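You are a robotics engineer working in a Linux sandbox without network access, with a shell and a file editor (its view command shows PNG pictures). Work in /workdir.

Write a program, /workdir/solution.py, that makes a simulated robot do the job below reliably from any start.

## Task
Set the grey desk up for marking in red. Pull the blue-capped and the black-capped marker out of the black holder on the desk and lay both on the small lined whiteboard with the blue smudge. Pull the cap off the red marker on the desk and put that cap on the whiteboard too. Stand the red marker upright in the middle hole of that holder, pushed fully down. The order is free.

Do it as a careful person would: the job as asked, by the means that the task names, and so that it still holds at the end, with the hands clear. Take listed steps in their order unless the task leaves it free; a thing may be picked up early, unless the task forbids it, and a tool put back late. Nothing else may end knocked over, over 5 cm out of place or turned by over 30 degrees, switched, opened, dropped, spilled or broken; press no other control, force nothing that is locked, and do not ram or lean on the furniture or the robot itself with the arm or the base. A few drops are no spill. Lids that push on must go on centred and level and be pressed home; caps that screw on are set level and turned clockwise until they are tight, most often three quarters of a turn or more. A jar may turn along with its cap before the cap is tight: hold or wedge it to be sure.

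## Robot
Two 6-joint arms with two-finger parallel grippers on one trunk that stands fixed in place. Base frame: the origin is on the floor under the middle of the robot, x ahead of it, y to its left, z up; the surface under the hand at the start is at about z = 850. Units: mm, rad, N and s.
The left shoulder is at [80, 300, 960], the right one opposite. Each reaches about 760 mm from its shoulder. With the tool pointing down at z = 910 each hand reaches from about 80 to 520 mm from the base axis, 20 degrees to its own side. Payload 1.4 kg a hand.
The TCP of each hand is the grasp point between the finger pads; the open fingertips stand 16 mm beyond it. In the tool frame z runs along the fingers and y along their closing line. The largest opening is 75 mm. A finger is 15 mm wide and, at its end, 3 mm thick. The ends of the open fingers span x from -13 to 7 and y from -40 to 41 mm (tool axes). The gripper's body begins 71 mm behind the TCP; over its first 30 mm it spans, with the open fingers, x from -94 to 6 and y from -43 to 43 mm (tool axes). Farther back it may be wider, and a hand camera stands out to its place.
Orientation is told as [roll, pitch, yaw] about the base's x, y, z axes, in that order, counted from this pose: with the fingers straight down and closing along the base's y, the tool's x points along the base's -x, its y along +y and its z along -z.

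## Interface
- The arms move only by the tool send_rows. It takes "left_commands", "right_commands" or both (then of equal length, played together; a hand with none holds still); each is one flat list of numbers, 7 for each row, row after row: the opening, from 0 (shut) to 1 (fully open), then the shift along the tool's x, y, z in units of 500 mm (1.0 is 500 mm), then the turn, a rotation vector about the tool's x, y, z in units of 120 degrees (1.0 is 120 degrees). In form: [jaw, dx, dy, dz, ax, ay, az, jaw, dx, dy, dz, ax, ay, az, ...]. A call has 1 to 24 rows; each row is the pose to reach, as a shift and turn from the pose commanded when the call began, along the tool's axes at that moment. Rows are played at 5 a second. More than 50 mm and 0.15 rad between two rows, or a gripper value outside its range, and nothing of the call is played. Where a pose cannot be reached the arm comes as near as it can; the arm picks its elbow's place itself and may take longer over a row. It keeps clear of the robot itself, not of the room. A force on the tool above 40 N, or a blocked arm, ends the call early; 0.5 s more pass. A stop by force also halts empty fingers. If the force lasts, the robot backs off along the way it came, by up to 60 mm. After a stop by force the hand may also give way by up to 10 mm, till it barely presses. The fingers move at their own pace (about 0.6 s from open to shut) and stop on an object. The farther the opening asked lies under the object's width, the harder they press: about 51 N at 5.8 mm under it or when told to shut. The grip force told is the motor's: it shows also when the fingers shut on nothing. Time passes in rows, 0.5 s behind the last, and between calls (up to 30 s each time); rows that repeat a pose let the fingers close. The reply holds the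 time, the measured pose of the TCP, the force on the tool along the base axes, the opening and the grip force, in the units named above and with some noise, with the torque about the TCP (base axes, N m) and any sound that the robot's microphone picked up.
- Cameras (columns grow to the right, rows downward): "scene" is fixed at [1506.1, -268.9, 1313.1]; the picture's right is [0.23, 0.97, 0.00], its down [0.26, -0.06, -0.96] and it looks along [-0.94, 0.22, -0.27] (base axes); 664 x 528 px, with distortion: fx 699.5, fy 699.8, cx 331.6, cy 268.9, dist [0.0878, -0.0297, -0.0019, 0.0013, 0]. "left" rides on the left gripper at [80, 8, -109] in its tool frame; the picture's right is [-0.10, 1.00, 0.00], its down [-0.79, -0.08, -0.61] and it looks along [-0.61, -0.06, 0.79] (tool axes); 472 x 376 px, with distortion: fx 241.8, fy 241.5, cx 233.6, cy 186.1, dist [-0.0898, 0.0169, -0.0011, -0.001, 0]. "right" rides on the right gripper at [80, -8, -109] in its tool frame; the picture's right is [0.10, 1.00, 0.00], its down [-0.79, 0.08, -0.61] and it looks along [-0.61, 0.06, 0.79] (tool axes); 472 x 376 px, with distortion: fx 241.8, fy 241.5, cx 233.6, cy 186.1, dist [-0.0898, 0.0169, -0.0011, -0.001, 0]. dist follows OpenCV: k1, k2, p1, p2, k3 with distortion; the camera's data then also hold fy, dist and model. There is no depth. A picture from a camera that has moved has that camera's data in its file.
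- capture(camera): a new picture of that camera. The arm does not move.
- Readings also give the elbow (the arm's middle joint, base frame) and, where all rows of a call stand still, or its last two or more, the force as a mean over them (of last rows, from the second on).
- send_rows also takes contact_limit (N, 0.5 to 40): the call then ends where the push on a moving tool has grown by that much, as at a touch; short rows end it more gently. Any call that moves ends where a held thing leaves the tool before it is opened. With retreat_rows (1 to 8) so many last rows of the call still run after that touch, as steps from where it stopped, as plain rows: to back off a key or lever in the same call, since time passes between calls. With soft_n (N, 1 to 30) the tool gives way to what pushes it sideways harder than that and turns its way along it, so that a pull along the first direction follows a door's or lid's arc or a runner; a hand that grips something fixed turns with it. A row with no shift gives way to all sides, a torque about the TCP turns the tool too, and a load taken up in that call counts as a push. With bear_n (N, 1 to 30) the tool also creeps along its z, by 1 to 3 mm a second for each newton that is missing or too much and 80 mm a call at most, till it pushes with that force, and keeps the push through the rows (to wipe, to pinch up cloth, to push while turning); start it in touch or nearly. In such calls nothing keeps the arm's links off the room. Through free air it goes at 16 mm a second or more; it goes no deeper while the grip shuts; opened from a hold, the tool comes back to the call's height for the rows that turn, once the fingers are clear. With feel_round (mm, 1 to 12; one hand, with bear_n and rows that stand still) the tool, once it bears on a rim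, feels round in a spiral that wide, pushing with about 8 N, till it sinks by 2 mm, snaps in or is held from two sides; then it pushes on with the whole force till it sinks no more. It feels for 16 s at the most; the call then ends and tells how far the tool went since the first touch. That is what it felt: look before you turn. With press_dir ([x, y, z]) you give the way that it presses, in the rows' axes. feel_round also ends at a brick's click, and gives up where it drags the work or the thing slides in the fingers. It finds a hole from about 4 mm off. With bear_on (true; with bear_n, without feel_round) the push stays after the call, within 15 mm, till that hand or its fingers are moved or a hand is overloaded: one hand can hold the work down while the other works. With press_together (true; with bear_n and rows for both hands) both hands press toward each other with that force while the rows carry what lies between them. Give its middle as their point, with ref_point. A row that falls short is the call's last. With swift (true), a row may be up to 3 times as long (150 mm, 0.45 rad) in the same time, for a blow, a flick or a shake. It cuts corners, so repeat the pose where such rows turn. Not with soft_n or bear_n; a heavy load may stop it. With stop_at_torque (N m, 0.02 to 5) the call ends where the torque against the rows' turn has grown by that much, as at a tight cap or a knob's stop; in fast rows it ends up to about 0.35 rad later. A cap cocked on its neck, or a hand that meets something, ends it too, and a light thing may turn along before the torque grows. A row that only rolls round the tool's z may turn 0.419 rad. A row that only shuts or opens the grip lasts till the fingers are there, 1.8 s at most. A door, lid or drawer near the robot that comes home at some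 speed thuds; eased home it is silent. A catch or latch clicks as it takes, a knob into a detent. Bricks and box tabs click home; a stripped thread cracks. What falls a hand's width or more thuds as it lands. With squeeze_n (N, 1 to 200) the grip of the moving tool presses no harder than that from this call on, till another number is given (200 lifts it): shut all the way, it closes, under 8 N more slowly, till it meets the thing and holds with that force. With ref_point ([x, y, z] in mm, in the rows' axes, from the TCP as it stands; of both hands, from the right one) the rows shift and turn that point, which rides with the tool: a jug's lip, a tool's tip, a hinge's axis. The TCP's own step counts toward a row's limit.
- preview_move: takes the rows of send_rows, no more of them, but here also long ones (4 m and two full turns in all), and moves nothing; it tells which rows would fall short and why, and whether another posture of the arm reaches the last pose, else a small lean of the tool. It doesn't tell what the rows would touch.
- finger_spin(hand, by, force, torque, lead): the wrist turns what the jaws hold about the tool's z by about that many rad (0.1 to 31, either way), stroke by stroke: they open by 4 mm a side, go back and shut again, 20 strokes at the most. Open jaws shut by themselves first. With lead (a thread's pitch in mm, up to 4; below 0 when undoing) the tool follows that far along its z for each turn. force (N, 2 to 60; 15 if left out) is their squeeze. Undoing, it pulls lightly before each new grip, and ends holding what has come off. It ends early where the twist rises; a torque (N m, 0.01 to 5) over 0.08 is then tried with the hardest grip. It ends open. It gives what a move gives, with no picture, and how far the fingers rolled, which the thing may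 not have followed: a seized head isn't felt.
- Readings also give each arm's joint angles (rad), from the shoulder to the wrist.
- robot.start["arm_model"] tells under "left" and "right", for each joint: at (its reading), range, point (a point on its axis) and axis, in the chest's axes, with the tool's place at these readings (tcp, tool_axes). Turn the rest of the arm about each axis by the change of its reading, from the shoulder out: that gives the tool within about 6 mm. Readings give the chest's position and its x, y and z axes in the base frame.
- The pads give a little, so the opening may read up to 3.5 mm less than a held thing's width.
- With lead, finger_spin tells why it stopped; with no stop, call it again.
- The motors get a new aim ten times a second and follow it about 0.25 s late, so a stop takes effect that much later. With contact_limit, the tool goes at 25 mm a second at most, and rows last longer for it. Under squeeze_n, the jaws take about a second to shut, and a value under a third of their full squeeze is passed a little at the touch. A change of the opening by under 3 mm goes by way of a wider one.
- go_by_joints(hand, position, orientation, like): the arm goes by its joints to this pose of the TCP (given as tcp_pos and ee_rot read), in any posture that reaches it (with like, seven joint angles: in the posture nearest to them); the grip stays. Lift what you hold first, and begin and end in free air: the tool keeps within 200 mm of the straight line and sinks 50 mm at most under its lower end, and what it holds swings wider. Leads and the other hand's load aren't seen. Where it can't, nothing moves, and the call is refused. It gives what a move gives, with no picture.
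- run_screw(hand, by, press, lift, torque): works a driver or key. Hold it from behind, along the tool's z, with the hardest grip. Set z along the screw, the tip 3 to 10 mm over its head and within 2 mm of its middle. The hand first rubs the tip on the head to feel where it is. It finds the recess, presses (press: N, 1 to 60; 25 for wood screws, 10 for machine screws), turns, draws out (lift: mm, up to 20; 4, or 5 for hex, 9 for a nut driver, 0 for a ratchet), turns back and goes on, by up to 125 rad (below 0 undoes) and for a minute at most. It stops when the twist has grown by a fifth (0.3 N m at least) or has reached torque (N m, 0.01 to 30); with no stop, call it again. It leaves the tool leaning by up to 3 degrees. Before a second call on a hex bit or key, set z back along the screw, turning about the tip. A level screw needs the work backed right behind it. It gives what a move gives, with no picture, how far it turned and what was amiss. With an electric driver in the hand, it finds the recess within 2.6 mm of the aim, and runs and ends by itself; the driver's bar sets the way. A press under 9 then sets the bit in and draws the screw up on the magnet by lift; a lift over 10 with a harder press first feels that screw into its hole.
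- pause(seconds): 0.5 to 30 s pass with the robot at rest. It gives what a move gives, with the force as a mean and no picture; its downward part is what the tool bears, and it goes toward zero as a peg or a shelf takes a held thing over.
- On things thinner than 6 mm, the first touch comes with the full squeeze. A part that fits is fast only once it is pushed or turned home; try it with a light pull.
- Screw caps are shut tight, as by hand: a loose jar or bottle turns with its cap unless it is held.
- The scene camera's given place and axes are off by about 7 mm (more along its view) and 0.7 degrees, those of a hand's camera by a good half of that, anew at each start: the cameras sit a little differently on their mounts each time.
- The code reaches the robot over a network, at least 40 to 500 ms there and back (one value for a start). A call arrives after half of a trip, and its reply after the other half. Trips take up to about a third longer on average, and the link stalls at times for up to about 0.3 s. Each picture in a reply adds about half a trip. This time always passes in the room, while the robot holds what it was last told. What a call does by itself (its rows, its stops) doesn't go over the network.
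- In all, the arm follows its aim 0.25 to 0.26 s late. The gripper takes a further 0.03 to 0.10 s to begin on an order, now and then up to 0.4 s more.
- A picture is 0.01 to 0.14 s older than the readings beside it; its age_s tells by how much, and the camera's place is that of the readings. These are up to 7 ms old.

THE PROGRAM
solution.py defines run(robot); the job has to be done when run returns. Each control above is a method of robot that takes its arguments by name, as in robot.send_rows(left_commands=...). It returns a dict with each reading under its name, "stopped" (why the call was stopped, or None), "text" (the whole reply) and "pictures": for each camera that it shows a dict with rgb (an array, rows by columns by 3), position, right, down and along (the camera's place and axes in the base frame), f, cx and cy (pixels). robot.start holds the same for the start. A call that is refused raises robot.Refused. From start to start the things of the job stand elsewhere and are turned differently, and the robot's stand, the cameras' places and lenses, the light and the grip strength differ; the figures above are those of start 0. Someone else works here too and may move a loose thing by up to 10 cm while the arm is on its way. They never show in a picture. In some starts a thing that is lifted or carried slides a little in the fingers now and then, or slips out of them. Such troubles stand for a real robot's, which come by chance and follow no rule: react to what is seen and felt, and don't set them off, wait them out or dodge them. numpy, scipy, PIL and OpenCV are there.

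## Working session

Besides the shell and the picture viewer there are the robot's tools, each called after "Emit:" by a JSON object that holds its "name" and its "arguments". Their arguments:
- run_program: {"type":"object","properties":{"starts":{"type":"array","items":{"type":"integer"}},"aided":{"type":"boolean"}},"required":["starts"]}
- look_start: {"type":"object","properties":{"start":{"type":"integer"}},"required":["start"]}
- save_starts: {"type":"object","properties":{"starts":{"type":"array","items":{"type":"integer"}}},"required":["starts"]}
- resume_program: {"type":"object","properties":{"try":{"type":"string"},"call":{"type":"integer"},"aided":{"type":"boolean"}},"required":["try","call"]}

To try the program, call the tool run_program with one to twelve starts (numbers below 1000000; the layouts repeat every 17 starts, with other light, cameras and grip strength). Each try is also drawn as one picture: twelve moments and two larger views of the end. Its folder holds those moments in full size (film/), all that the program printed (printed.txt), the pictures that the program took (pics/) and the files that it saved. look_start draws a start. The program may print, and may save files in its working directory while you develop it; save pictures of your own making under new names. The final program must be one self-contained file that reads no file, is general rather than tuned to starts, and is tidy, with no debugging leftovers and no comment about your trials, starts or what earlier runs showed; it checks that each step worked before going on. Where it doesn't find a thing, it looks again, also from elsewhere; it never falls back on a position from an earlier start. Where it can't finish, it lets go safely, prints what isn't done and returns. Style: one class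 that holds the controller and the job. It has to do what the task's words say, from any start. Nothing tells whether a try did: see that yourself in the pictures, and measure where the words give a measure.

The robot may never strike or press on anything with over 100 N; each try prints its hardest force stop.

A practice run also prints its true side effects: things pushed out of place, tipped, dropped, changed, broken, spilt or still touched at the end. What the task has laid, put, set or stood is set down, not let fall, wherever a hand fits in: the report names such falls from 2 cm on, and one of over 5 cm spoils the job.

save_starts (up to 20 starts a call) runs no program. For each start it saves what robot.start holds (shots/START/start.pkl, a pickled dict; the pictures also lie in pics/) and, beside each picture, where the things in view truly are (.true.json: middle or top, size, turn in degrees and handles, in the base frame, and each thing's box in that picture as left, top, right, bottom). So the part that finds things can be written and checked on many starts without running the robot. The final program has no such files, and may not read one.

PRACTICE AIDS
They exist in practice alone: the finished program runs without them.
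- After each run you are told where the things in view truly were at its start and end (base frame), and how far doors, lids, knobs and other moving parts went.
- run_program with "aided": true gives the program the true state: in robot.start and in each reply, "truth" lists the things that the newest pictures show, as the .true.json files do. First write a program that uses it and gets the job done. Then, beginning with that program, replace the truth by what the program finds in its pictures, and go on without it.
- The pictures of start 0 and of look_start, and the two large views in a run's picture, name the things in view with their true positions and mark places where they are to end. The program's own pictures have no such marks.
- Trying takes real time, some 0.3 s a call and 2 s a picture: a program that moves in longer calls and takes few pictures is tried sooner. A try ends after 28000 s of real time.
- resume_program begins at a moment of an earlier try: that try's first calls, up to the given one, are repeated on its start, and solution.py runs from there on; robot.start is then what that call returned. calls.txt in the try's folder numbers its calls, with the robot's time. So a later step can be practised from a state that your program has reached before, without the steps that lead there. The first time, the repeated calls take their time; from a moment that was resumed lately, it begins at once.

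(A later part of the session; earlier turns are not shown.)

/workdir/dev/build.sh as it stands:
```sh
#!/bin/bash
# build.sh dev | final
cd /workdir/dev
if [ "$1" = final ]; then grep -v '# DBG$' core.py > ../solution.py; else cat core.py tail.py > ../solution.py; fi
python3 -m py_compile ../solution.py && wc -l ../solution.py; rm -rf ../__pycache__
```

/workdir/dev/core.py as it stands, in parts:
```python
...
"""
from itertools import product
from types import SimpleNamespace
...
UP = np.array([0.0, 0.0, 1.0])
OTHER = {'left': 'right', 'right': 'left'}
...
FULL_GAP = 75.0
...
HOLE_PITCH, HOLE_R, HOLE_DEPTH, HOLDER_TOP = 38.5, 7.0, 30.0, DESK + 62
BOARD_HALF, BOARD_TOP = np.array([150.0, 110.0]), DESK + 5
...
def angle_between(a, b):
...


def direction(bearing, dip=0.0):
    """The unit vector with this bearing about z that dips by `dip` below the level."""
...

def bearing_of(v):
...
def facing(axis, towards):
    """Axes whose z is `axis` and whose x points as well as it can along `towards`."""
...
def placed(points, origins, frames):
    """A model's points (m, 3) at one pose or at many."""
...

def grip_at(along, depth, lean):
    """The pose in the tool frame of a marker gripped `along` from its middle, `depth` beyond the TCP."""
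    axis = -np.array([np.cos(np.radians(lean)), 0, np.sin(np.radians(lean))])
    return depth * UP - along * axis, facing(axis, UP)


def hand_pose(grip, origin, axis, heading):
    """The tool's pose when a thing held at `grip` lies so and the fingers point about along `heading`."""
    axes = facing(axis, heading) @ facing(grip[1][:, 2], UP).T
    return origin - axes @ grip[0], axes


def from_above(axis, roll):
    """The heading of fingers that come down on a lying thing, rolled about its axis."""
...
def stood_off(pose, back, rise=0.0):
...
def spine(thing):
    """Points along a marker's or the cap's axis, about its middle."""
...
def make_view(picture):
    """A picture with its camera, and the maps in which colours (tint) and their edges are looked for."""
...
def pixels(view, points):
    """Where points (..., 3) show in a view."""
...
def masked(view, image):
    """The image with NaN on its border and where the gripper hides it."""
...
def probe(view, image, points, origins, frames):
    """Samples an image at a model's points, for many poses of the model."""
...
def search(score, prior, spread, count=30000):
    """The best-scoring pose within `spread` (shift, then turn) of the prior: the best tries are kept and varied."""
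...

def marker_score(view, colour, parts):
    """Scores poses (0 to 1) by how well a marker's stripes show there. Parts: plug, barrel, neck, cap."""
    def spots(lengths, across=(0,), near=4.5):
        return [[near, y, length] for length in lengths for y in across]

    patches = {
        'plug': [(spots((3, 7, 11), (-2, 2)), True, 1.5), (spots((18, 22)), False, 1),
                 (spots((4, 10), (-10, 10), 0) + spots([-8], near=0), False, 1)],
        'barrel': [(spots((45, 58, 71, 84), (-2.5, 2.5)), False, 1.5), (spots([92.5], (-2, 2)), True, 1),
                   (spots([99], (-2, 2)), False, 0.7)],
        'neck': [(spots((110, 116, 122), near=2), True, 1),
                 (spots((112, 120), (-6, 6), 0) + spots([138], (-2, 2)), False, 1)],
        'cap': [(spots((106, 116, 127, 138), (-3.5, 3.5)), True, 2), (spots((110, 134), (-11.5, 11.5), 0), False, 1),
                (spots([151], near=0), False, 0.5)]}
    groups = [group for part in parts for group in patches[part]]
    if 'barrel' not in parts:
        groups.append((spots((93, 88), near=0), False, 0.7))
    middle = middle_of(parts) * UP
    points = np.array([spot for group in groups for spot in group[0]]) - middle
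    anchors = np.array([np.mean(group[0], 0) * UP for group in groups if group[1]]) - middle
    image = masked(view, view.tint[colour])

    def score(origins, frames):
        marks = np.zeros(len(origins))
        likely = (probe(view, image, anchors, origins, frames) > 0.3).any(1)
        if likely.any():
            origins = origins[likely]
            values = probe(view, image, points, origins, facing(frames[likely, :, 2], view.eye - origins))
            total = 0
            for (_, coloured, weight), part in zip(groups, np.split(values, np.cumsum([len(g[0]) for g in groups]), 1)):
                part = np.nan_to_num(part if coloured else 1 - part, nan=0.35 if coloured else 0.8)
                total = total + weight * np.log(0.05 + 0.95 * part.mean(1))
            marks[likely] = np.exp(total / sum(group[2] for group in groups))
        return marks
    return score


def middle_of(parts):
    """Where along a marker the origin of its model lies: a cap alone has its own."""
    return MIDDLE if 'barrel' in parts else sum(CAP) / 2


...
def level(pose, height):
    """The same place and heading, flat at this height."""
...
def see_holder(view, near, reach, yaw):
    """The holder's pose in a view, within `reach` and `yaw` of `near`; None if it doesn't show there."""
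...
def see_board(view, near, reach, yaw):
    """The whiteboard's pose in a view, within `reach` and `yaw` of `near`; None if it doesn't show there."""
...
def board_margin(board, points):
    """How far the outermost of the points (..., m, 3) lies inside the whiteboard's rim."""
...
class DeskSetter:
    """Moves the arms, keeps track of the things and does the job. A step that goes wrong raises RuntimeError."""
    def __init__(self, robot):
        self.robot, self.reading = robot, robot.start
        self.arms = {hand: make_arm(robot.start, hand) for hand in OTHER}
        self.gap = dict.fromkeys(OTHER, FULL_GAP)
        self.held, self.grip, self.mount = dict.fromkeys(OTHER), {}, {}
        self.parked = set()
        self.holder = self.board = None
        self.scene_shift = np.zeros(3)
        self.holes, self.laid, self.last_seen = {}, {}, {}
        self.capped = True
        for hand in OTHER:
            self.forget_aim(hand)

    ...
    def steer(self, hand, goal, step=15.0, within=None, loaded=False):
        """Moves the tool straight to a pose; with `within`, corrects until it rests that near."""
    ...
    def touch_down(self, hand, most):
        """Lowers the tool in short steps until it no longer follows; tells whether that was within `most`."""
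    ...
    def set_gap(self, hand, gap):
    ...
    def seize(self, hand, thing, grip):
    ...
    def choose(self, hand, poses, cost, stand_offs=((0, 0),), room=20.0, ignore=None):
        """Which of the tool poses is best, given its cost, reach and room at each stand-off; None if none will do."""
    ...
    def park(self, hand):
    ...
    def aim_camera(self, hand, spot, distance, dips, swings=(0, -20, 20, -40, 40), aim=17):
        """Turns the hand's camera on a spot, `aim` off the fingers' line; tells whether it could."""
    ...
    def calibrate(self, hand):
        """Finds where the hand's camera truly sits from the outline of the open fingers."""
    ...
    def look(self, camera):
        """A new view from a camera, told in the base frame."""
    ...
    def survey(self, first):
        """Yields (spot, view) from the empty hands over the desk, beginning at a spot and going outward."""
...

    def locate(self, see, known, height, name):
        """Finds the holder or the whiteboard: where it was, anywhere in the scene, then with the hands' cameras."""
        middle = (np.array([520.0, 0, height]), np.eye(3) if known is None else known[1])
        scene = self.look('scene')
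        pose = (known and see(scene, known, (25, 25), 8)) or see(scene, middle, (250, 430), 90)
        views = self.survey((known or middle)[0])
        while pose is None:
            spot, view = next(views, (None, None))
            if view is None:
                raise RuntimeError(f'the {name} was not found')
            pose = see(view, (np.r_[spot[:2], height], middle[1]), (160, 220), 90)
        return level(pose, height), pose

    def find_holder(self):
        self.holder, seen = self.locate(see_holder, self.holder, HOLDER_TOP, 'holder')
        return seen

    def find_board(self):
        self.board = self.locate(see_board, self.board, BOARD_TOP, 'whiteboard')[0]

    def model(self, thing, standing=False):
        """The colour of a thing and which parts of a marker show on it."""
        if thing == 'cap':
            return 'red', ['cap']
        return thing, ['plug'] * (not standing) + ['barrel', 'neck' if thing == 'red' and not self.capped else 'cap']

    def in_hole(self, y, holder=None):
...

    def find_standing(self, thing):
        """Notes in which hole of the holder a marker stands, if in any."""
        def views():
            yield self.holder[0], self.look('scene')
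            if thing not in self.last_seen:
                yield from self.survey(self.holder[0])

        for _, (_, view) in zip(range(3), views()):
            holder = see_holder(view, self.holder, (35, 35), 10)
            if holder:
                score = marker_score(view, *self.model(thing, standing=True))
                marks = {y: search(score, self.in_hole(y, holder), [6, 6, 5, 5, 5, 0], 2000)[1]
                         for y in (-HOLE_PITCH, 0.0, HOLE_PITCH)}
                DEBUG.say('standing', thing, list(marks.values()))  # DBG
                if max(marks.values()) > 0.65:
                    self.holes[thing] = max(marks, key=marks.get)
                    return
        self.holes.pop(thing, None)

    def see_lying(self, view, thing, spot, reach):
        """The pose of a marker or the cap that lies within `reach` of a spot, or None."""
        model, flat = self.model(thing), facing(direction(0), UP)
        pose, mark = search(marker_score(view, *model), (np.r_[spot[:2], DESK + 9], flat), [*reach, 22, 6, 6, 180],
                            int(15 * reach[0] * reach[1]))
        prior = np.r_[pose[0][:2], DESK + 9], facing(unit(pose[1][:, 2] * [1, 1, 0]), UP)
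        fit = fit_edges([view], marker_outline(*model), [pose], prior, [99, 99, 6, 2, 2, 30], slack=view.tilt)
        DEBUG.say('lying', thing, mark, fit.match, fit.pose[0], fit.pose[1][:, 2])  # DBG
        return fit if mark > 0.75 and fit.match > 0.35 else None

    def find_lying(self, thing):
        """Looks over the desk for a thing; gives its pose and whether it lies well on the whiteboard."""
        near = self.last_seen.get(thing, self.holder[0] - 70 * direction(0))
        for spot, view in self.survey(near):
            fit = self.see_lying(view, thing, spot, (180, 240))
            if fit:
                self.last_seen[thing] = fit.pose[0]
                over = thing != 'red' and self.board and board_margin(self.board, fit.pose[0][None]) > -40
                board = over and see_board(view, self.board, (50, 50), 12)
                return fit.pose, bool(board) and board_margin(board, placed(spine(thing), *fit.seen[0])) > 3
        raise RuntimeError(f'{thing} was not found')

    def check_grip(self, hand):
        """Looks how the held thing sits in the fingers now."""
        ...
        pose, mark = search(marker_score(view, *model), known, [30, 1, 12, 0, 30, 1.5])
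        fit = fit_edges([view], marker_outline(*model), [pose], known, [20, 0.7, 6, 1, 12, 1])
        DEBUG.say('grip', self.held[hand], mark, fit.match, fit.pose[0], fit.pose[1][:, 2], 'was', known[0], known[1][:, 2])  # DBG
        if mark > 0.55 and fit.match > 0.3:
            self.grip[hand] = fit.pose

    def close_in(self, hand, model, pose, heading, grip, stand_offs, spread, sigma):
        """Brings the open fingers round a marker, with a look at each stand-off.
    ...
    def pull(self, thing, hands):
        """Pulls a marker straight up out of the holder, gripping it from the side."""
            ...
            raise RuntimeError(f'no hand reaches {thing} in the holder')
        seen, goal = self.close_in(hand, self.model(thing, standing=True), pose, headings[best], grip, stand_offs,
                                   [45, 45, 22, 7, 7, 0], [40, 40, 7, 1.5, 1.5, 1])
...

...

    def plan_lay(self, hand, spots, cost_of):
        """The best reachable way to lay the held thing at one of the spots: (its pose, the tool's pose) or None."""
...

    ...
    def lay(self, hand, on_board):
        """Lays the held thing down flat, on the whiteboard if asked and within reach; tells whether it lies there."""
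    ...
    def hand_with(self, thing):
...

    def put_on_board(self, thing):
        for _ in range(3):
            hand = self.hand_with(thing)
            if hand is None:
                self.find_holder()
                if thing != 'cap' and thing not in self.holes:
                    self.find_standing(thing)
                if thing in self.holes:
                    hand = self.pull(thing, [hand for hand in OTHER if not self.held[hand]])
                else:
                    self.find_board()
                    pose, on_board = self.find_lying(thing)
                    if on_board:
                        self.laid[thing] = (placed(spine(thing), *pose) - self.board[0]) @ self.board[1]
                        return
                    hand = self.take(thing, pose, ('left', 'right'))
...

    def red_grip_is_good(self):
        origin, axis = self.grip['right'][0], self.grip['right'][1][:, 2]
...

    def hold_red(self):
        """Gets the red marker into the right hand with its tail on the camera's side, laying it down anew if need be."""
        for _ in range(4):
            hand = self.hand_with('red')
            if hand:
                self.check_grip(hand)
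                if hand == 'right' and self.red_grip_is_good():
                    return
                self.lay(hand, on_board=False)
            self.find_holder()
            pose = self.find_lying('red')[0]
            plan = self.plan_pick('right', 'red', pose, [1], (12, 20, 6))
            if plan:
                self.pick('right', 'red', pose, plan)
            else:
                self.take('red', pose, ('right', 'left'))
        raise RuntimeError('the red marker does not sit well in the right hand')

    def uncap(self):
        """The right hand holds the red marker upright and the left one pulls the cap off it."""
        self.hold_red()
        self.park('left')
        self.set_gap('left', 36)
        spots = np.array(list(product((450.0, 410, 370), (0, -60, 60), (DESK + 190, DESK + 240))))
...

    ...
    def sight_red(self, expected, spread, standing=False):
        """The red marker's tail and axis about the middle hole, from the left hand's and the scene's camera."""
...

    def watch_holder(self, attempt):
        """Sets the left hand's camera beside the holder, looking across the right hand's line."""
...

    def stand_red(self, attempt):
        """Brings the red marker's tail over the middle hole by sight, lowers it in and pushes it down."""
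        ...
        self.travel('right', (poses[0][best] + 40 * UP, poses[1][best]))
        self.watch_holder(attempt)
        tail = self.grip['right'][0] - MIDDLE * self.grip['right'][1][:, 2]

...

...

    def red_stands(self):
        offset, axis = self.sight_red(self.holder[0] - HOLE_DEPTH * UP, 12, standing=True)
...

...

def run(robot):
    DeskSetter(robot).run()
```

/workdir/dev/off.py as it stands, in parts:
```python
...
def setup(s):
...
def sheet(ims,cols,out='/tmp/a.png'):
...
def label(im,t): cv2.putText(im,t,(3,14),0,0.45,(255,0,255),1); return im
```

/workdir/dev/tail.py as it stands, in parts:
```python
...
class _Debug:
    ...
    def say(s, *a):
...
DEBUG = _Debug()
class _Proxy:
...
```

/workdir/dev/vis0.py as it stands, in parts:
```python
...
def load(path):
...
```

```bash
cd /workdir/runs/010_start4/pics; python3 ../../../dev/mont.py /tmp/a.png 3 1 009_left.png 011_left.png 013_left.png 021_left.png 025_left.png 041_left.png 045_left.png 052_left.png 062_left.png
```

```text
(no output)
```

View /tmp/a.png

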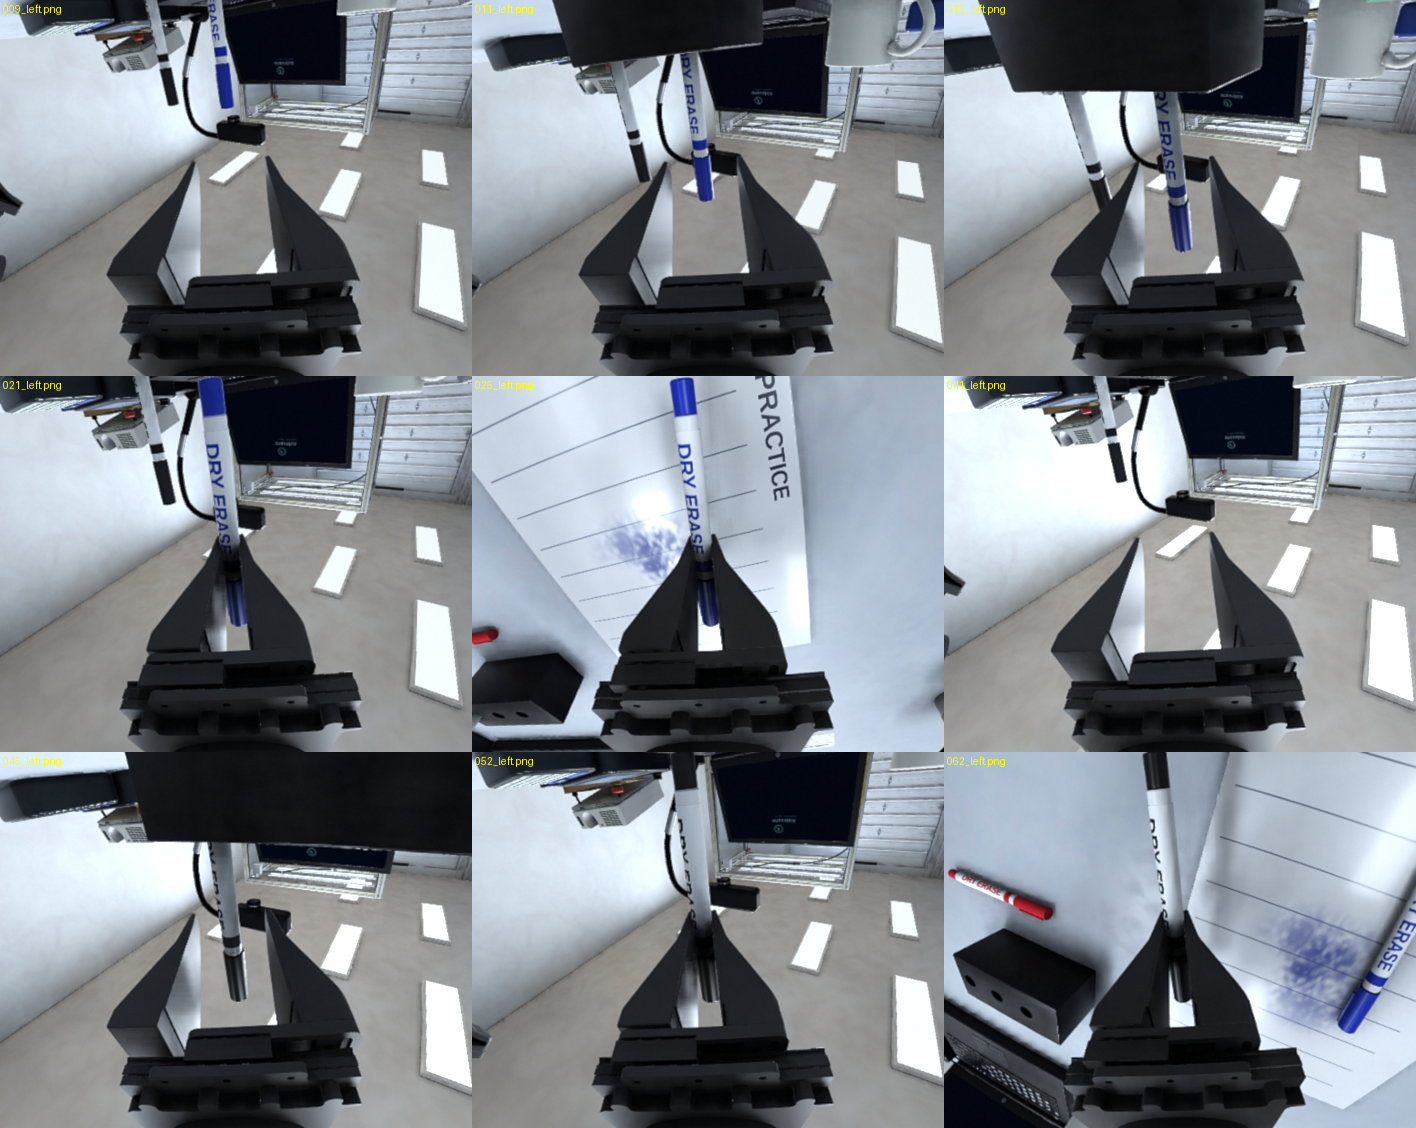

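```bash
cd /workdir/dev; cat > p2.py <<'E'
from off import *
import time
DEBUG.say=lambda *a:None
for s in range(int(sys.argv[1]),57,2):
    D,tr=setup(s); st=D.robot.start
    v=make_view(st['pictures']['scene']); t=time.time()
    h=see_holder(v,(np.array([520.,0,HOLDER_TOP]),np.eye(3)),(250,430),90); t1=time.time()-t
    b=see_board(v,(np.array([520.,0,BOARD_TOP]),np.eye(3)),(250,430),90)
    if h is None: print(s,'no holder'); continue
    out=[]
    for th in ('blue','black'):
        sc=marker_score(v,th,['barrel','cap'])
        out.append(np.array([search(sc,D.in_hole(y,h),[3,3,4,3,3,0],1000)[1] for y in (-HOLE_PITCH,0,HOLE_PITCH)]))
    print(s,h[0]-D.holder[0],bearing_of(h[1][:,0]).round(1),'board',b and b[0]-D.board[0],*out,round(t1,1))
E
python3 p2.py 0 > /tmp/o0 & python3 p2.py 1 > /tmp/o1; wait; sort -n /tmp/o0 /tmp/o1
```

```text
0 [-20.61  11.05   5.23] -1.9 board [-21.53  12.45   8.35] [0. 0. 1.] [0.51 0.32 0.  ] 1.2
1 [-11.19  -5.81  -7.56] 0.1 board [ -0.98 -15.17  -3.44] [0. 0. 1.] [0.51 0.46 0.  ] 1.2
2 [-0.61 -3.49  0.85] 0.5 board [ 0.94 -6.39  6.58] [0. 0. 1.] [0.84 0.53 0.61] 1.0
3 [10.08  8.07  4.34] -0.6 board [12.46  9.51  4.57] [0. 0. 1.] [0.51 0.35 0.  ] 1.0
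4 [-9.25 12.27 -4.57] 0.5 board [-8.22 13.65 -1.55] [0. 0. 1.] [0.64 0.46 0.  ] 1.0
5 [-9.17 -0.5  -6.27] -0.5 board [-8.94  0.1  -7.46] [0. 0. 1.] [0.51 0.35 0.  ] 1.1
6 [-2.4  -1.83 -5.14] 0.4 board [-1.19 -1.95 -4.33] [0. 0. 1.] [0.62 0.44 0.  ] 1.0
7 [6.94 1.76 6.65] 0.1 board [4.8  3.08 8.97] [0. 0. 1.] [0.76 0.51 0.  ] 0.9
8 [-4.5   4.4   1.37] -0.4 board [1.78 4.93 4.03] [0. 0. 1.] [0.51 0.35 0.  ] 1.0
9 [  0.9    6.61 -12.64] 0.5 board [20.5  -4.79 -1.04] [0. 0. 1.] [0.51 0.37 0.  ] 1.0
10 [-1.23  2.16 -2.97] -1.4 board [7.84 2.44 2.05] [0. 0. 1.] [0.8 0.4 0. ] 1.1
11 [-4.47  5.89 -0.09] -0.7 board [-3.17  7.98  0.52] [0. 0. 1.] [0.72 0.31 0.  ] 1.0
12 [-23.15  -7.15   4.54] 0.1 board [-22.53  -7.09   6.17] [0. 0. 1.] [0.64 0.42 0.  ] 1.1
13 [6.3  3.49 0.15] -0.2 board [ 7.09  5.66 -2.73] [0. 0. 1.] [0.51 0.4  0.  ] 1.0
14 [-17.06  -1.36   6.72] 0.2 board [-18.56  -2.22   4.05] [0. 0. 1.] [0.51 0.33 0.  ] 1.1
15 [-8.54  4.24  4.1 ] -0.2 board [-3.16  1.49 10.62] [0. 0. 1.] [0.51 0.45 0.  ] 1.0
16 [ 24.29 -20.56 -13.87] 1.7 board [ 11.51 -22.83 -18.06] [0. 0. 1.] [0.51 0.31 0.47] 1.1
17 [-3.78 12.82  0.46] -0.7 board [-2.01 14.96 -0.67] [0. 0. 1.] [0.64 0.4  0.  ] 1.0
18 [4.49 1.72 2.2 ] -0.4 board [6.47 2.92 2.9 ] [0. 0. 1.] [0.64 0.44 0.  ] 0.9
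19 [-4.49 -8.5  12.97] 0.8 board [-14.05  -8.13  12.69] [0. 0. 1.] [0.91 0.37 0.  ] 1.0
20 [-12.58   3.08  -3.06] -0.2 board [-10.39   3.25  -0.33] [0. 0. 1.] [0.51 0.37 0.  ] 1.1
21 [ -5.74 -14.84   2.66] -0.3 board [ -2.91 -12.84   4.59] [0. 0. 1.] [0.73 0.43 0.  ] 1.0
22 [-11.89   5.31  -1.86] -1.1 board [-12.7    5.44  -2.99] [0. 0. 1.] [0.51 0.35 0.  ] 1.0
23 [-10.14  -4.42  -5.87] 0.6 board [-10.59  -3.73  -6.  ] [0. 0. 1.] [0.51 0.35 0.  ] 1.0
24 [-5.03  2.93  1.28] -0.8 board [-3.21  5.23 -1.19] [0. 0. 1.] [0.51 0.4  0.  ] 1.0
25 [ -5.42   2.83 -12.99] -0.4 board [ -0.93   4.85 -13.96] [0. 0. 1.] [0.51 0.37 0.  ] 1.1
26 [17.25 -2.09  8.44] 0.3 board [17.17 -2.1   9.55] [0. 0. 1.] [0.91 0.53 0.  ] 1.0
27 [-13.25   4.07   1.77] 1.4 board [-13.21   2.39   4.39] [0. 0. 1.] [0.56 0.39 0.  ] 1.0
28 [-4.97  1.16 -1.42] 3.2 board [-3.67  3.01 -0.95] [0. 0. 1.] [0.64 0.51 0.63] 0.9
29 [-8.26  1.17  8.26] -0.1 board [-8.82  2.04  9.96] [0. 0. 1.] [0.51 0.35 0.  ] 0.9
30 [-8.4  -1.11 -1.92] -1.8 board [-1.46 -2.04  1.79] [0. 0. 1.] [0.51 0.35 0.  ] 1.0
31 [-12.76  -4.51  21.53] 0.3 board [-33.37  -3.22  24.43] [0. 0. 1.] [0.64 0.4  0.  ] 1.1
32 [-9.2   7.96 -7.1 ] 0.6 board [-10.6    8.38  -8.33] [0. 0. 1.] [0.51 0.48 0.  ] 1.0
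33 [-13.45   2.15   1.31] 0.4 board [-13.     2.73   3.7 ] [0. 0. 1.] [0.51 0.48 0.  ] 1.0
34 [  0.14 -15.78  -2.3 ] -0.0 board [ -0.59 -15.77  -3.75] [0. 0. 1.] [0.93 0.   0.  ] 1.0
35 [-6.11  0.86 -7.03] 0.5 board [-8.58  1.44 -6.98] [0. 0. 1.] [1. 0. 0.] 1.0
36 [ 6.73 -9.38 -1.99] 0.8 board [ 1.59 -9.64 -3.2 ] [0. 0. 1.] [0.73 0.42 0.  ] 1.1
37 [ 1.79  6.58 -6.18] -0.3 board [ 7.59  8.07 -4.8 ] [0. 0. 1.] [0.51 0.4  0.  ] 1.1
38 [-10.95  -7.51  -6.64] 0.4 board [-12.65  -7.7   -5.46] [0. 0. 1.] [0.51 0.38 0.  ] 1.1
39 [ -6.29  -9.5  -14.12] 0.6 board [ -1.84 -22.   -15.43] [0. 0. 1.] [0.64 0.44 0.49] 1.0
40 [-0.82 -1.83 -9.37] 0.1 board [-0.53 -0.42 -7.82] [0. 0. 1.] [0.51 0.35 0.  ] 0.9
41 [  5.56   0.05 -12.31] -0.1 board None [0. 0. 1.] [0.7  0.52 0.62] 0.9
42 [ 3.04  8.55 -8.88] -0.3 board [ 3.7   9.19 -8.22] [0. 0. 1.] [0.51 0.35 0.  ] 0.9
43 [ -3.04 -10.3  -14.05] 1.4 board [ -0.91  -9.67 -13.53] [0. 0. 1.] [0.73 0.42 0.  ] 0.9
44 [ 9.59 -9.68 10.18] 0.3 board [ 3.63 -9.65  8.27] [0. 0. 1.] [0.51 0.35 0.  ] 0.9
45 [15.42  6.74 -3.99] -1.1 board [18.25  9.8  -9.21] [0. 0. 1.] [1.   0.35 0.  ] 1.0
46 [-13.28  -1.72  -6.36] -0.2 board [-6.66 -2.13  2.15] [0. 0. 1.] [0.51 0.37 0.  ] 0.9
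47 [  1.54  -0.35 -10.19] 0.1 board [ 4.7  -1.96 -9.88] [0. 0. 1.] [0.63 0.39 0.  ] 1.0
48 [-11.8    5.07   1.81] -0.4 board [-4.45  2.33  7.05] [0. 0. 1.] [0.66 0.37 0.  ] 1.0
49 [ 0.37 -1.75  0.63] -0.2 board [-4.42 -0.55 -1.44] [0. 0. 1.] [0.64 0.4  0.  ] 1.0
50 [-18.92  -1.09   1.43] 0.5 board [-19.74  -0.09   1.94] [0. 0. 1.] [0.64 0.51 0.  ] 1.0
51 [-0.83 -9.44  9.84] 0.1 board [-2.15 -9.69  8.4 ] [0. 0. 1.] [0.64 0.48 0.  ] 1.0
52 [ 8.73 -5.28 -0.07] -0.3 board [ 5.8 -4.6 -1.9] [0. 0. 1.] [0.73 0.4  0.  ] 1.0
53 [-11.56 -11.77   1.59] -0.1 board [-19.19 -11.15  -4.35] [0. 0. 1.] [0.73 0.4  0.  ] 1.0
54 [-8.18 -2.1  -8.12] -1.0 board [-6.38 -1.29 -8.37] [0. 0. 1.] [0.51 0.31 0.  ] 1.0
55 [ -6.18 -14.81   5.93] 1.2 board [-13.05 -14.42   4.66] [0. 0. 1.] [0.51 0.43 0.  ] 1.0
56 [-4.13 -2.   -1.5 ] -0.2 board [-7.17 -1.96 -0.16] [0. 0. 1.] [0.51 0.31 0.  ] 0.9
```

```bash
cd /workdir/dev; python3 - <<'E'
s=open('core.py').read()
old=s[s.index("def marker_score("):s.index("def middle_of(")]
new='''def marker_score(view, colour, parts):
    """Scores poses (0 to 1) by how well a marker's stripes show there. Parts: plug, barrel, neck, cap."""
    def spots(lengths, across=(0,), near=4.5):
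        return [[near, y, length] for length in lengths for y in across]

    patches = {
        'plug': [(spots((3, 7, 11), (-2, 2)), 'ink', 1.5), (spots((18, 22)), 'white', 1),
                 (spots((4, 10), (-10, 10), 0) + spots([-8], near=0), 'ground', 1)],
        'barrel': [(spots((45, 58, 71, 84), (-2.5, 2.5)), 'white', 1.5), (spots([92.5], (-2, 2)), 'ink', 1.3),
                   (spots([99], (-2, 2)), 'white', 1)],
        'neck': [(spots((110, 116, 122), near=2), 'ink', 1),
                 (spots((112, 120), (-6, 6), 0) + spots([138], (-2, 2)), 'ground', 1)],
        'cap': [(spots((106, 116, 127, 138), (-3.5, 3.5)), 'ink', 2), (spots((110, 134), (-11.5, 11.5), 0), 'ground', 1),
                (spots([151], near=0), 'ground', 0.5)]}
    groups = [group for part in parts for group in patches[part]]
    if 'barrel' not in parts:
        groups.append((spots((93, 88), near=0), 'ground', 0.7))
    middle = middle_of(parts) * UP
    points = np.array([spot for group in groups for spot in group[0]]) - middle
    anchors = np.array([np.mean(group[0], 0) * UP for group in groups if group[1] == 'ink']) - middle
    image = masked(view, view.tint[colour])

    def score(origins, frames):
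        marks = np.zeros(len(origins))
        likely = (probe(view, image, anchors, origins, frames) > 0.3).any(1)
        if likely.any():
            origins = origins[likely]
            values = probe(view, image, points, origins, facing(frames[likely, :, 2], view.eye - origins))
            total = 0
            for (_, kind, weight), part in zip(groups, np.split(values, np.cumsum([len(g[0]) for g in groups]), 1)):
                part = np.nan_to_num(part, nan=0.35) if kind == 'ink' else np.nan_to_num(1 - part, nan=0.8)
                floor = 0.5 if (kind, colour) == ('ground', 'black') else 0.05
                total = total + weight * np.log(floor + (1 - floor) * part.mean(1))
            marks[likely] = np.exp(total / sum(group[2] for group in groups))
        return marks
    return score


'''
s=s.replace(old,new)
open('core.py','w').write(s)
E
sed -i 's/\[3,3,4,3,3,0\],1000/[4,4,5,4,4,0],2000/' p2.py
python3 p2.py 0 > /tmp/o0 & python3 p2.py 1 > /tmp/o1; wait; sort -n /tmp/o0 /tmp/o1 | sed 's/\[.*board//' | awk '{print $1, $(NF-3),$(NF-2),$(NF-1)}' | tr '\n' ';'
cat > p3.py <<'E'
from off import *
ims=[]
def draw(n,views,outline,poses,seen,match):
    v=views[-1]; e=seen[-1]; S=2
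    im=cv2.resize((255*(v.rgb/255.)**.7).astype(np.uint8),None,fx=S,fy=S,interpolation=cv2.INTER_CUBIC)
    for u,w in zip(pixels(v,placed(e.points,*poses[-1])),e.strength): cv2.circle(im,tuple(np.int32(np.round((u+.5)*S-.5))),1,(0,255,0) if w>.3 else (255,0,0),-1)
    ims.append(label(im,'%.2f'%match))
DEBUG.draw=draw
D,tr=setup(41); v=make_view(D.robot.start['pictures']['scene'])
print(D.board, see_board(v,(np.array([520.,0,BOARD_TOP]),np.eye(3)),(250,430),90))
sheet(ims,1)
E
python3 p3.py
```

```text
0 [0.87 0.5 0.66];1 [0.87 0.56 0.48];2 [0.94 0.53 0.66];3 [0.87 0.54 0.67];4 [0.91 0.53 0.73];5 [0.87 0.54 0.66];6 [0.9 0.57 0.69];7 [0.91 0.53 0.67];8 [0.87 0.54 0.66];9 0.57 0.7 ];10 [0.95 0.51 0.46];11 [0.92 0.58 0.65];12 [0.91 0.55 0.66];13 [0.87 0.56 0.66];14 [0.87 0.51 0.65];15 [0.87 0.59 0.47];16 [0.87 0.5 0.68];17 [0.91 0.53 0.68];18 [0.91 0.57 0.65];19 [0.96 0.46 0.62];20 [0.87 0.58 0.65];21 [0.92 0.5 0.45];22 [0.87 0.54 0.67];23 [0.87 0.54 0.68];24 [0.87 0.54 0.67];25 [0.87 0.58 0.68];26 [0.96 0.52 0.63];27 [0.87 0.52 0.67];28 0.56 0.7 ];29 [0.87 0.54 0.65];30 [0.87 0.54 0.64];31 0.53 0.7 ];32 [0.87 0.79 0.45];33 [0.87 0.82 0.67];34 0. 0. ];35 [1. 0. 0.];36 [0.92 0.5 0.49];37 [0.87 0.52 0.41];38 [0.87 0.76 0.68];39 [0.91 0.57 0.68];40 [0.87 0.54 0.67];41 [0.91 0.53 0.67];42 [0.87 0.54 0.68];43 [0.92 0.5 0.43];44 [0.87 0.54 0.65];45 [1. 0.41 0.45];46 [0.87 0.57 0.63];47 [0.87 0.49 0.39];48 [0.89 0.57 0.64];49 [0.91 0.53 0.66];50 [0.91 0.57 0.66];51 [0.91 0.53 0.67];52 [0.92 0.72 0.66];53 [0.92 0.5 0.48];54 [0.87 0.55 0.61];55 0.52 0. ];56 [0.87 0.58 0.68];[0] board 0.92 0.35 [416.38 228.48 830.01] 79.69
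(array([438., 208., 855.]), array([[-0.24,  0.97,  0.  ],
       [-0.97, -0.24,  0.  ],
       [ 0.  ,  0.  ,  1.  ]])) None
```

View /tmp/a.png

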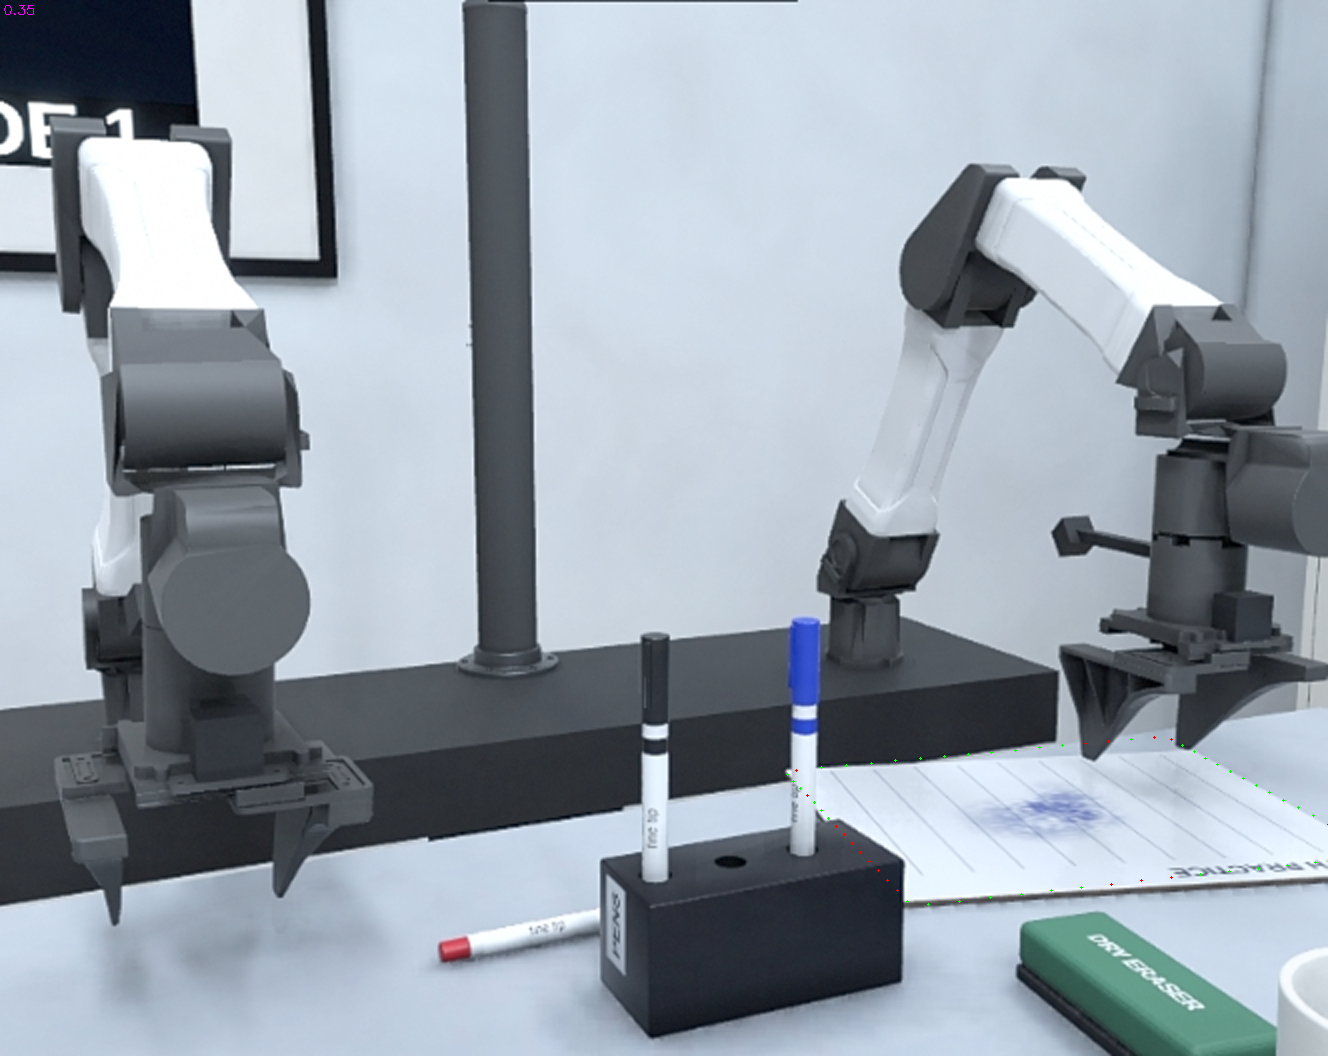

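```bash
cd /workdir/dev; cp core.py core_v1.py; python3 - <<'E'
s=open('core.py').read()
def rep(a,b,n=1):
    global s
    assert s.count(a)==n,(s.count(a),a); s=s.replace(a,b)
def cut(a,b,new):
    global s
    i=s.index(a); j=s.index(b,i); s=s[:i]+new+s[j:]
cut("def grip_at(","def hand_pose(",'''def grip_at(along, depth, lean, way=1):
    """The pose in the tool frame of a marker gripped `along` from its middle, `depth` beyond the TCP.

    Its tail is on the camera's side, or with `way` -1 its cap.
    """
    axis = -np.array([np.cos(np.radians(lean)), 0, np.sin(np.radians(lean))])
    return depth * UP - along * axis, facing(way * axis, UP)


''')
rep("        self.capped = True\n        for hand in OTHER:","        self.doubted = set()\n        self.capped, self.checked = True, False\n        for hand in OTHER:")
cut("    def locate(","    def model(",'''    def locate(self, see, known, height, name):
        """Finds the holder or the whiteboard: where it was, anywhere in the scene, then with the hands' cameras."""
        middle = (np.array([520.0, 0, height]), np.eye(3) if known is None else known[1])
        scene = self.look('scene')
        pose = (known and see(scene, known, (25, 25), 8)) or see(scene, middle, (250, 430), 90)
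        if pose and see is see_holder:
            self.scene_shift[2] += height - pose[0][2]
        views = self.survey((known or middle)[0])
        while pose is None:
            spot, view = next(views, (None, None))
            if view is None:
                raise RuntimeError(f'the {name} was not found')
            pose = see(view, (np.r_[spot[:2], height], middle[1]), (160, 220), 90)
        return level(pose, height)

    def find_holder(self):
        self.holder = self.locate(see_holder, self.holder, HOLDER_TOP, 'holder')

    def find_board(self):
        self.board = self.locate(see_board, self.board, BOARD_TOP, 'whiteboard')

''')
cut("    def find_standing(","    def see_lying(",'''    def see_standing(self, view, thing):
        """Notes in which hole of the holder a view shows a marker; tells whether it does."""
        holder = thing != 'cap' and see_holder(view, self.holder, (35, 35), 10)
        taken = [y for other, y in self.holes.items() if other != thing]
        if holder:
            score = marker_score(view, *self.model(thing, standing=True))
            marks = {y: search(score, self.in_hole(y, holder), [4, 4, 5, 4, 4, 0], 2000)[1]
                     for y in (-HOLE_PITCH, 0.0, HOLE_PITCH) if y not in taken}
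            DEBUG.say('standing', thing, list(marks.values()))  # DBG
            if max(marks.values()) > 0.8:
                self.holes[thing] = max(marks, key=marks.get)
        return thing in self.holes

''')
cut("    def find_lying(","    def check_grip(",'''    def find(self, thing):
        """Looks for a thing in the holder and all over the desk, and notes where it stands or lies.

        Gives its pose if it lies loose, not in a hole or well on the whiteboard.
        """
        self.find_holder()
        self.holes.pop(thing, None)
        if thing not in self.doubted and self.see_standing(self.look('scene'), thing):
            return None
        for spot, view in self.survey(self.last_seen.get(thing, self.holder[0] - 70 * direction(0))):
            fit = self.see_lying(view, thing, spot, (180, 240))
            if fit:
                self.last_seen[thing] = fit.pose[0]
                over = thing != 'red' and self.board and board_margin(self.board, fit.pose[0][None]) > -40
                board = over and see_board(view, self.board, (50, 50), 12)
                if board and board_margin(board, placed(spine(thing), *fit.seen[0])) > 3:
                    self.laid[thing] = (placed(spine(thing), *fit.seen[0]) - board[0]) @ board[1]
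                    return None
                holder = see_holder(view, self.holder, (35, 35), 10)
                if holder:
                    self.holder = level((fit.pose[0] + (holder[0] - fit.seen[0][0]) @ fit.skew, holder[1]), HOLDER_TOP)
                return fit.pose
            if self.see_standing(view, thing):
                return None
        raise RuntimeError(f'{thing} was not found')

''')
cut("        seen, goal = self.close_in(hand, self.model(thing, standing=True)","    def plan_lay(",'''        self.doubted.add(thing)
        seen, goal = self.close_in(hand, self.model(thing, standing=True), pose, headings[best], grip, stand_offs,
                                   [45, 45, 22, 7, 7, 0], [40, 40, 7, 1.5, 1.5, 1])
        self.doubted.remove(thing)
        self.steer(hand, goal, within=2)
        self.seize(hand, thing, grip)
        self.last_seen[thing], hole = seen[0], self.holes.pop(thing)
        self.steer(hand, stood_off(self.pose(hand), 0, HOLE_DEPTH + 25), step=8)
        self.steer(hand, stood_off(self.pose(hand), 60))
        self.find_holder()
        shift = (seen[0] - self.in_hole(hole)[0]) * [1, 1, 0]
        if np.linalg.norm(shift) < 36:
            self.scene_shift, self.holder = self.scene_shift + shift, (self.holder[0] + shift, self.holder[1])

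    def pick(self, hand, thing, pose, ways, leans):
        """Picks a lying thing up from above, with the fingertips down on the surface; tells whether it is in reach."""
        self.set_gap(hand, 30)
        options = list(product(ways, leans, np.arange(-36, 37, 4.0)))
        grips = [grip_at(0 if thing == 'cap' else 5, 10, lean, way) for way, lean, _ in options]
        headings = [from_above(pose[1][:, 2], roll) for _, _, roll in options]
        poses = [hand_pose(grip, pose[0], pose[1][:, 2], heading) for grip, heading in zip(grips, headings)]
        cost = [roll ** 2 / 15 + abs(lean - leans[0]) / 2 + 10 * (way < 0) for way, lean, roll in options]
        self.park(OTHER[hand])
        best = self.choose(hand, tuple(map(np.array, zip(*poses))), cost, ((0, 0), (40, 0)), room=18)
        if best is None:
            return False
        seen, goal = self.close_in(hand, self.model(thing), pose, headings[best], grips[best], ((45, 0), (12, 0)),
                                   [30, 30, 20, 8, 8, 15], [40, 40, 8, 2, 2, 30])
        self.last_seen[thing] = seen[0]
        self.steer(hand, stood_off(goal, 7), within=2)
        self.set_gap(hand, 21)
        self.touch_down(hand, 20)
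        self.seize(hand, thing, grips[best])
        self.steer(hand, stood_off(self.pose(hand), 35))
        return True

    def take(self, thing, pose, hands):
        """Picks a lying thing up with the first of these hands that is free and can, either way round."""
        if not any(self.pick(hand, thing, pose, (1, -1), (5, 15, 25, -5)) for hand in hands if not self.held[hand]):
            raise RuntimeError(f'no free hand reaches {thing}')

''')
cut("    def put_on_board(","    def red_grip_is_good(",'''    def put_on_board(self, thing):
        """Lays a thing on the whiteboard, by way of the desk if the hand that reaches it does not reach the board."""
        for _ in range(3):
            if not self.hand_with(thing):
                self.find_board()
                pose = self.find(thing)
                if pose:
                    self.take(thing, pose, ('left', 'right'))
                elif thing in self.holes:
                    self.pull(thing, [hand for hand in OTHER if not self.held[hand]])
            if thing in self.laid or self.lay(self.hand_with(thing), on_board=True):
                return
        raise RuntimeError(f'no hand brings {thing} to the whiteboard')

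''')
cut("    def hold_red(","    def uncap(",'''    def hold_red(self):
        """Gets the red marker into the right hand with its tail on the camera's side, laying it down anew if need be.

        Leaves it, and tells so, if it already stands uncapped in the middle hole.
        """
        for _ in range(4):
            hand = self.hand_with('red')
            if hand:
                self.check_grip(hand)
                if hand == 'right' and self.red_grip_is_good():
                    return True
                self.lay(hand, on_board=False)
            pose = self.find('red')
            if pose is None:
                if self.holes['red'] == 0 and not self.capped:
                    return False
                self.pull('red', ['right'])
            elif not self.pick('right', 'red', pose, [1], (12, 20, 6)):
                self.take('red', pose, ('right', 'left'))
        raise RuntimeError('the red marker does not sit well in the right hand')

''')
rep("""        self.hold_red()
        self.find_holder()
        swings""","""        if not self.hold_red():
            return
        self.find_holder()
        swings""")
rep("def stand_red(self, attempt):","def stand_red(self):")
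rep("self.watch_holder(attempt)","self.watch_holder()")
cut("    def watch_holder(","    def stand_red(",'''    def watch_holder(self):
        """Sets the left hand's camera beside the holder, looking across the right hand's line; each time elsewhere."""
        self.set_gap('left', FULL_GAP)
        swings, distance = np.roll([-15, -30, 0, 15], -self.watches), 280 + 20 * (self.watches % 3)
        self.watches += 1
        if not (self.aim_camera('left', self.holder[0], distance, (34, 28, 40), swings, aim=19) or
                self.aim_camera('left', self.holder[0], 380, (30, 24, 36), swings, aim=19)):
            raise RuntimeError('the left hand cannot see the holder')

''')
rep("self.doubted = set()\n","self.doubted, self.watches = set(), 0\n")
cut("    def red_stands(","def run(robot):",'''    def check_red(self):
        """Looks whether the red marker stands upright and fully down in the middle hole."""
        self.park('right')
        self.find_holder()
        if 'left' in self.parked:
            self.watch_holder()
        del self.holes['red']
        offset, axis = self.sight_red(self.holder[0] - HOLE_DEPTH * UP, 12, standing=True)
        if offset[2] < 4 - HOLE_DEPTH and np.linalg.norm(offset[:2]) < 8 and angle_between(axis, UP) < 10:
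            self.holes['red'] = 0.0

    def check_board(self):
        """Looks at the whiteboard and forgets each thing that does not lie on it."""
        self.find_board()
        unseen = set(self.laid)
        for _, view in islice(self.survey(self.board[0]), 2):
            board = see_board(view, self.board, (50, 50), 12)
            for thing in sorted(unseen) if board else []:
                fit = self.see_lying(view, thing, board[0], (150, 150))
                if fit and board_margin(board, placed(spine(thing), *fit.seen[0])) > 3:
                    unseen.remove(thing)
            if not unseen:
                break
        for thing in unseen:
            del self.laid[thing]

    def check(self):
        self.check_red()
        self.check_board()
        self.checked = True

    def steps(self):
        """The steps of the job in their order: name, whether it is done, whether it can begin, how to do it."""
        laying = [(f'lay {thing} on the whiteboard', thing in self.laid, thing != 'cap' or not self.capped,
                   partial(self.put_on_board, thing)) for thing in ('blue', 'black', 'cap')]
        steps = [*laying[:2], ('pull the cap off red', not self.capped, True, self.uncap), laying[2],
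                 ('stand red in the middle hole', self.holes.get('red') == 0 and not self.capped, not self.capped,
                  self.stand_red)]
        done = all(step[1] for step in steps)
        return steps + [('check the desk', done and self.checked, done, self.check)]

    def back_off(self):
        """Takes the hands away from whatever they were near: up with a load, back without."""
        for hand in OTHER:
            if hand not in self.parked:
                try:
                    if self.held[hand]:
                        self.steer(hand, stood_off(self.pose(hand), 0, 40), step=8)
                    else:
                        self.steer(hand, stood_off(self.pose(hand), 50, 10))
                except (RuntimeError, self.robot.Refused) as trouble:
                    print(f'Could not back off: {trouble}.')

    def attempt(self, name, step):
        try:
            DEBUG.say('=====', name)  # DBG
            step()
        except (RuntimeError, self.robot.Refused) as trouble:
            print(f'Could not {name}: {trouble}.')
            self.back_off()

    def let_go(self, things):
        for thing in things:
            if self.hand_with(thing):
                self.attempt(f'put {thing} down', partial(self.lay, self.hand_with(thing), on_board=False))

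    def run(self):
        for hand in OTHER:
            self.calibrate(hand)
        self.attempt('find the markers', lambda: [self.find(thing) for thing in ('blue', 'black')])
        for _, index in product(range(4), range(len(self.steps()))):
            for _ in range(3):
                name, done, ready, step = self.steps()[index]
                if ready and not done:
                    self.checked = False
                    self.attempt(name, step)
            self.let_go(['blue', 'black'] + ['cap'] * (name == 'lay cap on the whiteboard'))
        self.let_go(['cap', 'red'])
        for hand in OTHER:
            self.attempt(f'take the {hand} hand away', partial(self.park, hand))
        undone = [name for name, done, _, _ in self.steps() if not done]
        print('Not done: ' + '; '.join(undone) + '.' if undone else 'The desk is set up.')


''')
rep("from itertools import product","from functools import partial\nfrom itertools import islice, product")
rep("known, [20, 0.7, 6, 1, 12, 1])","known, [15, 0.7, 3, 1, 5, 1])")
open('core.py','w').write(s)
E
./build.sh dev
cat > replay.py <<'E'
"""replay.py RUN [first last]: runs core.py on a try's log and draws the fits of these calls"""
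from off import *
import glob
run=glob.glob('/workdir/runs/%03d_*'%int(sys.argv[1]))[0]
L=pickle.load(open(run+'/log.pkl','rb'))
want=[int(a) for a in sys.argv[2].split(',')] if len(sys.argv)>2 else []
S=float(sys.argv[3]) if len(sys.argv)>3 else 2
ims=[]
def draw(n,views,outline,poses,seen,match):
    if n not in want: return
    for v,e,p in list(zip(views,seen,poses))[-2:]:
        im=cv2.resize((255*(v.rgb/255.)**.7).astype(np.uint8),None,fx=S,fy=S,interpolation=cv2.INTER_CUBIC)
        uv=pixels(v,placed(e.points,*p))
        for u,w in zip(uv,e.strength): cv2.circle(im,tuple(np.int32(np.round((u+.5)*S-.5))),1,(0,255,0) if w>.3 else (255,0,255),-1)
        c=np.clip((np.median(uv,0)*S).astype(int),[300,280],[im.shape[1]-300,im.shape[0]-280])
        ims.append(label(np.ascontiguousarray(im[max(c[1]-280,0):c[1]+280,max(c[0]-300,0):c[0]+300]),'%d %.2f'%(n,match)))
DEBUG.draw=draw
class Replay(Fake):
    i=0
    def __getattr__(s,name):
        def call(**k):
            s.i+=1
            if s.i>=len(L) or L[s.i][0]!=name or (name=='capture' and L[s.i][1]!=k) or (want and s.i>max(want)): raise KeyboardInterrupt
            return L[s.i][2]
        return call
try: DeskSetter(_Proxy(Replay(L[0][2]))).run()
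except KeyboardInterrupt: print('ended at',DEBUG.n)
if ims: sheet(ims,3)
E
```

```text
1306 ../solution.py
```

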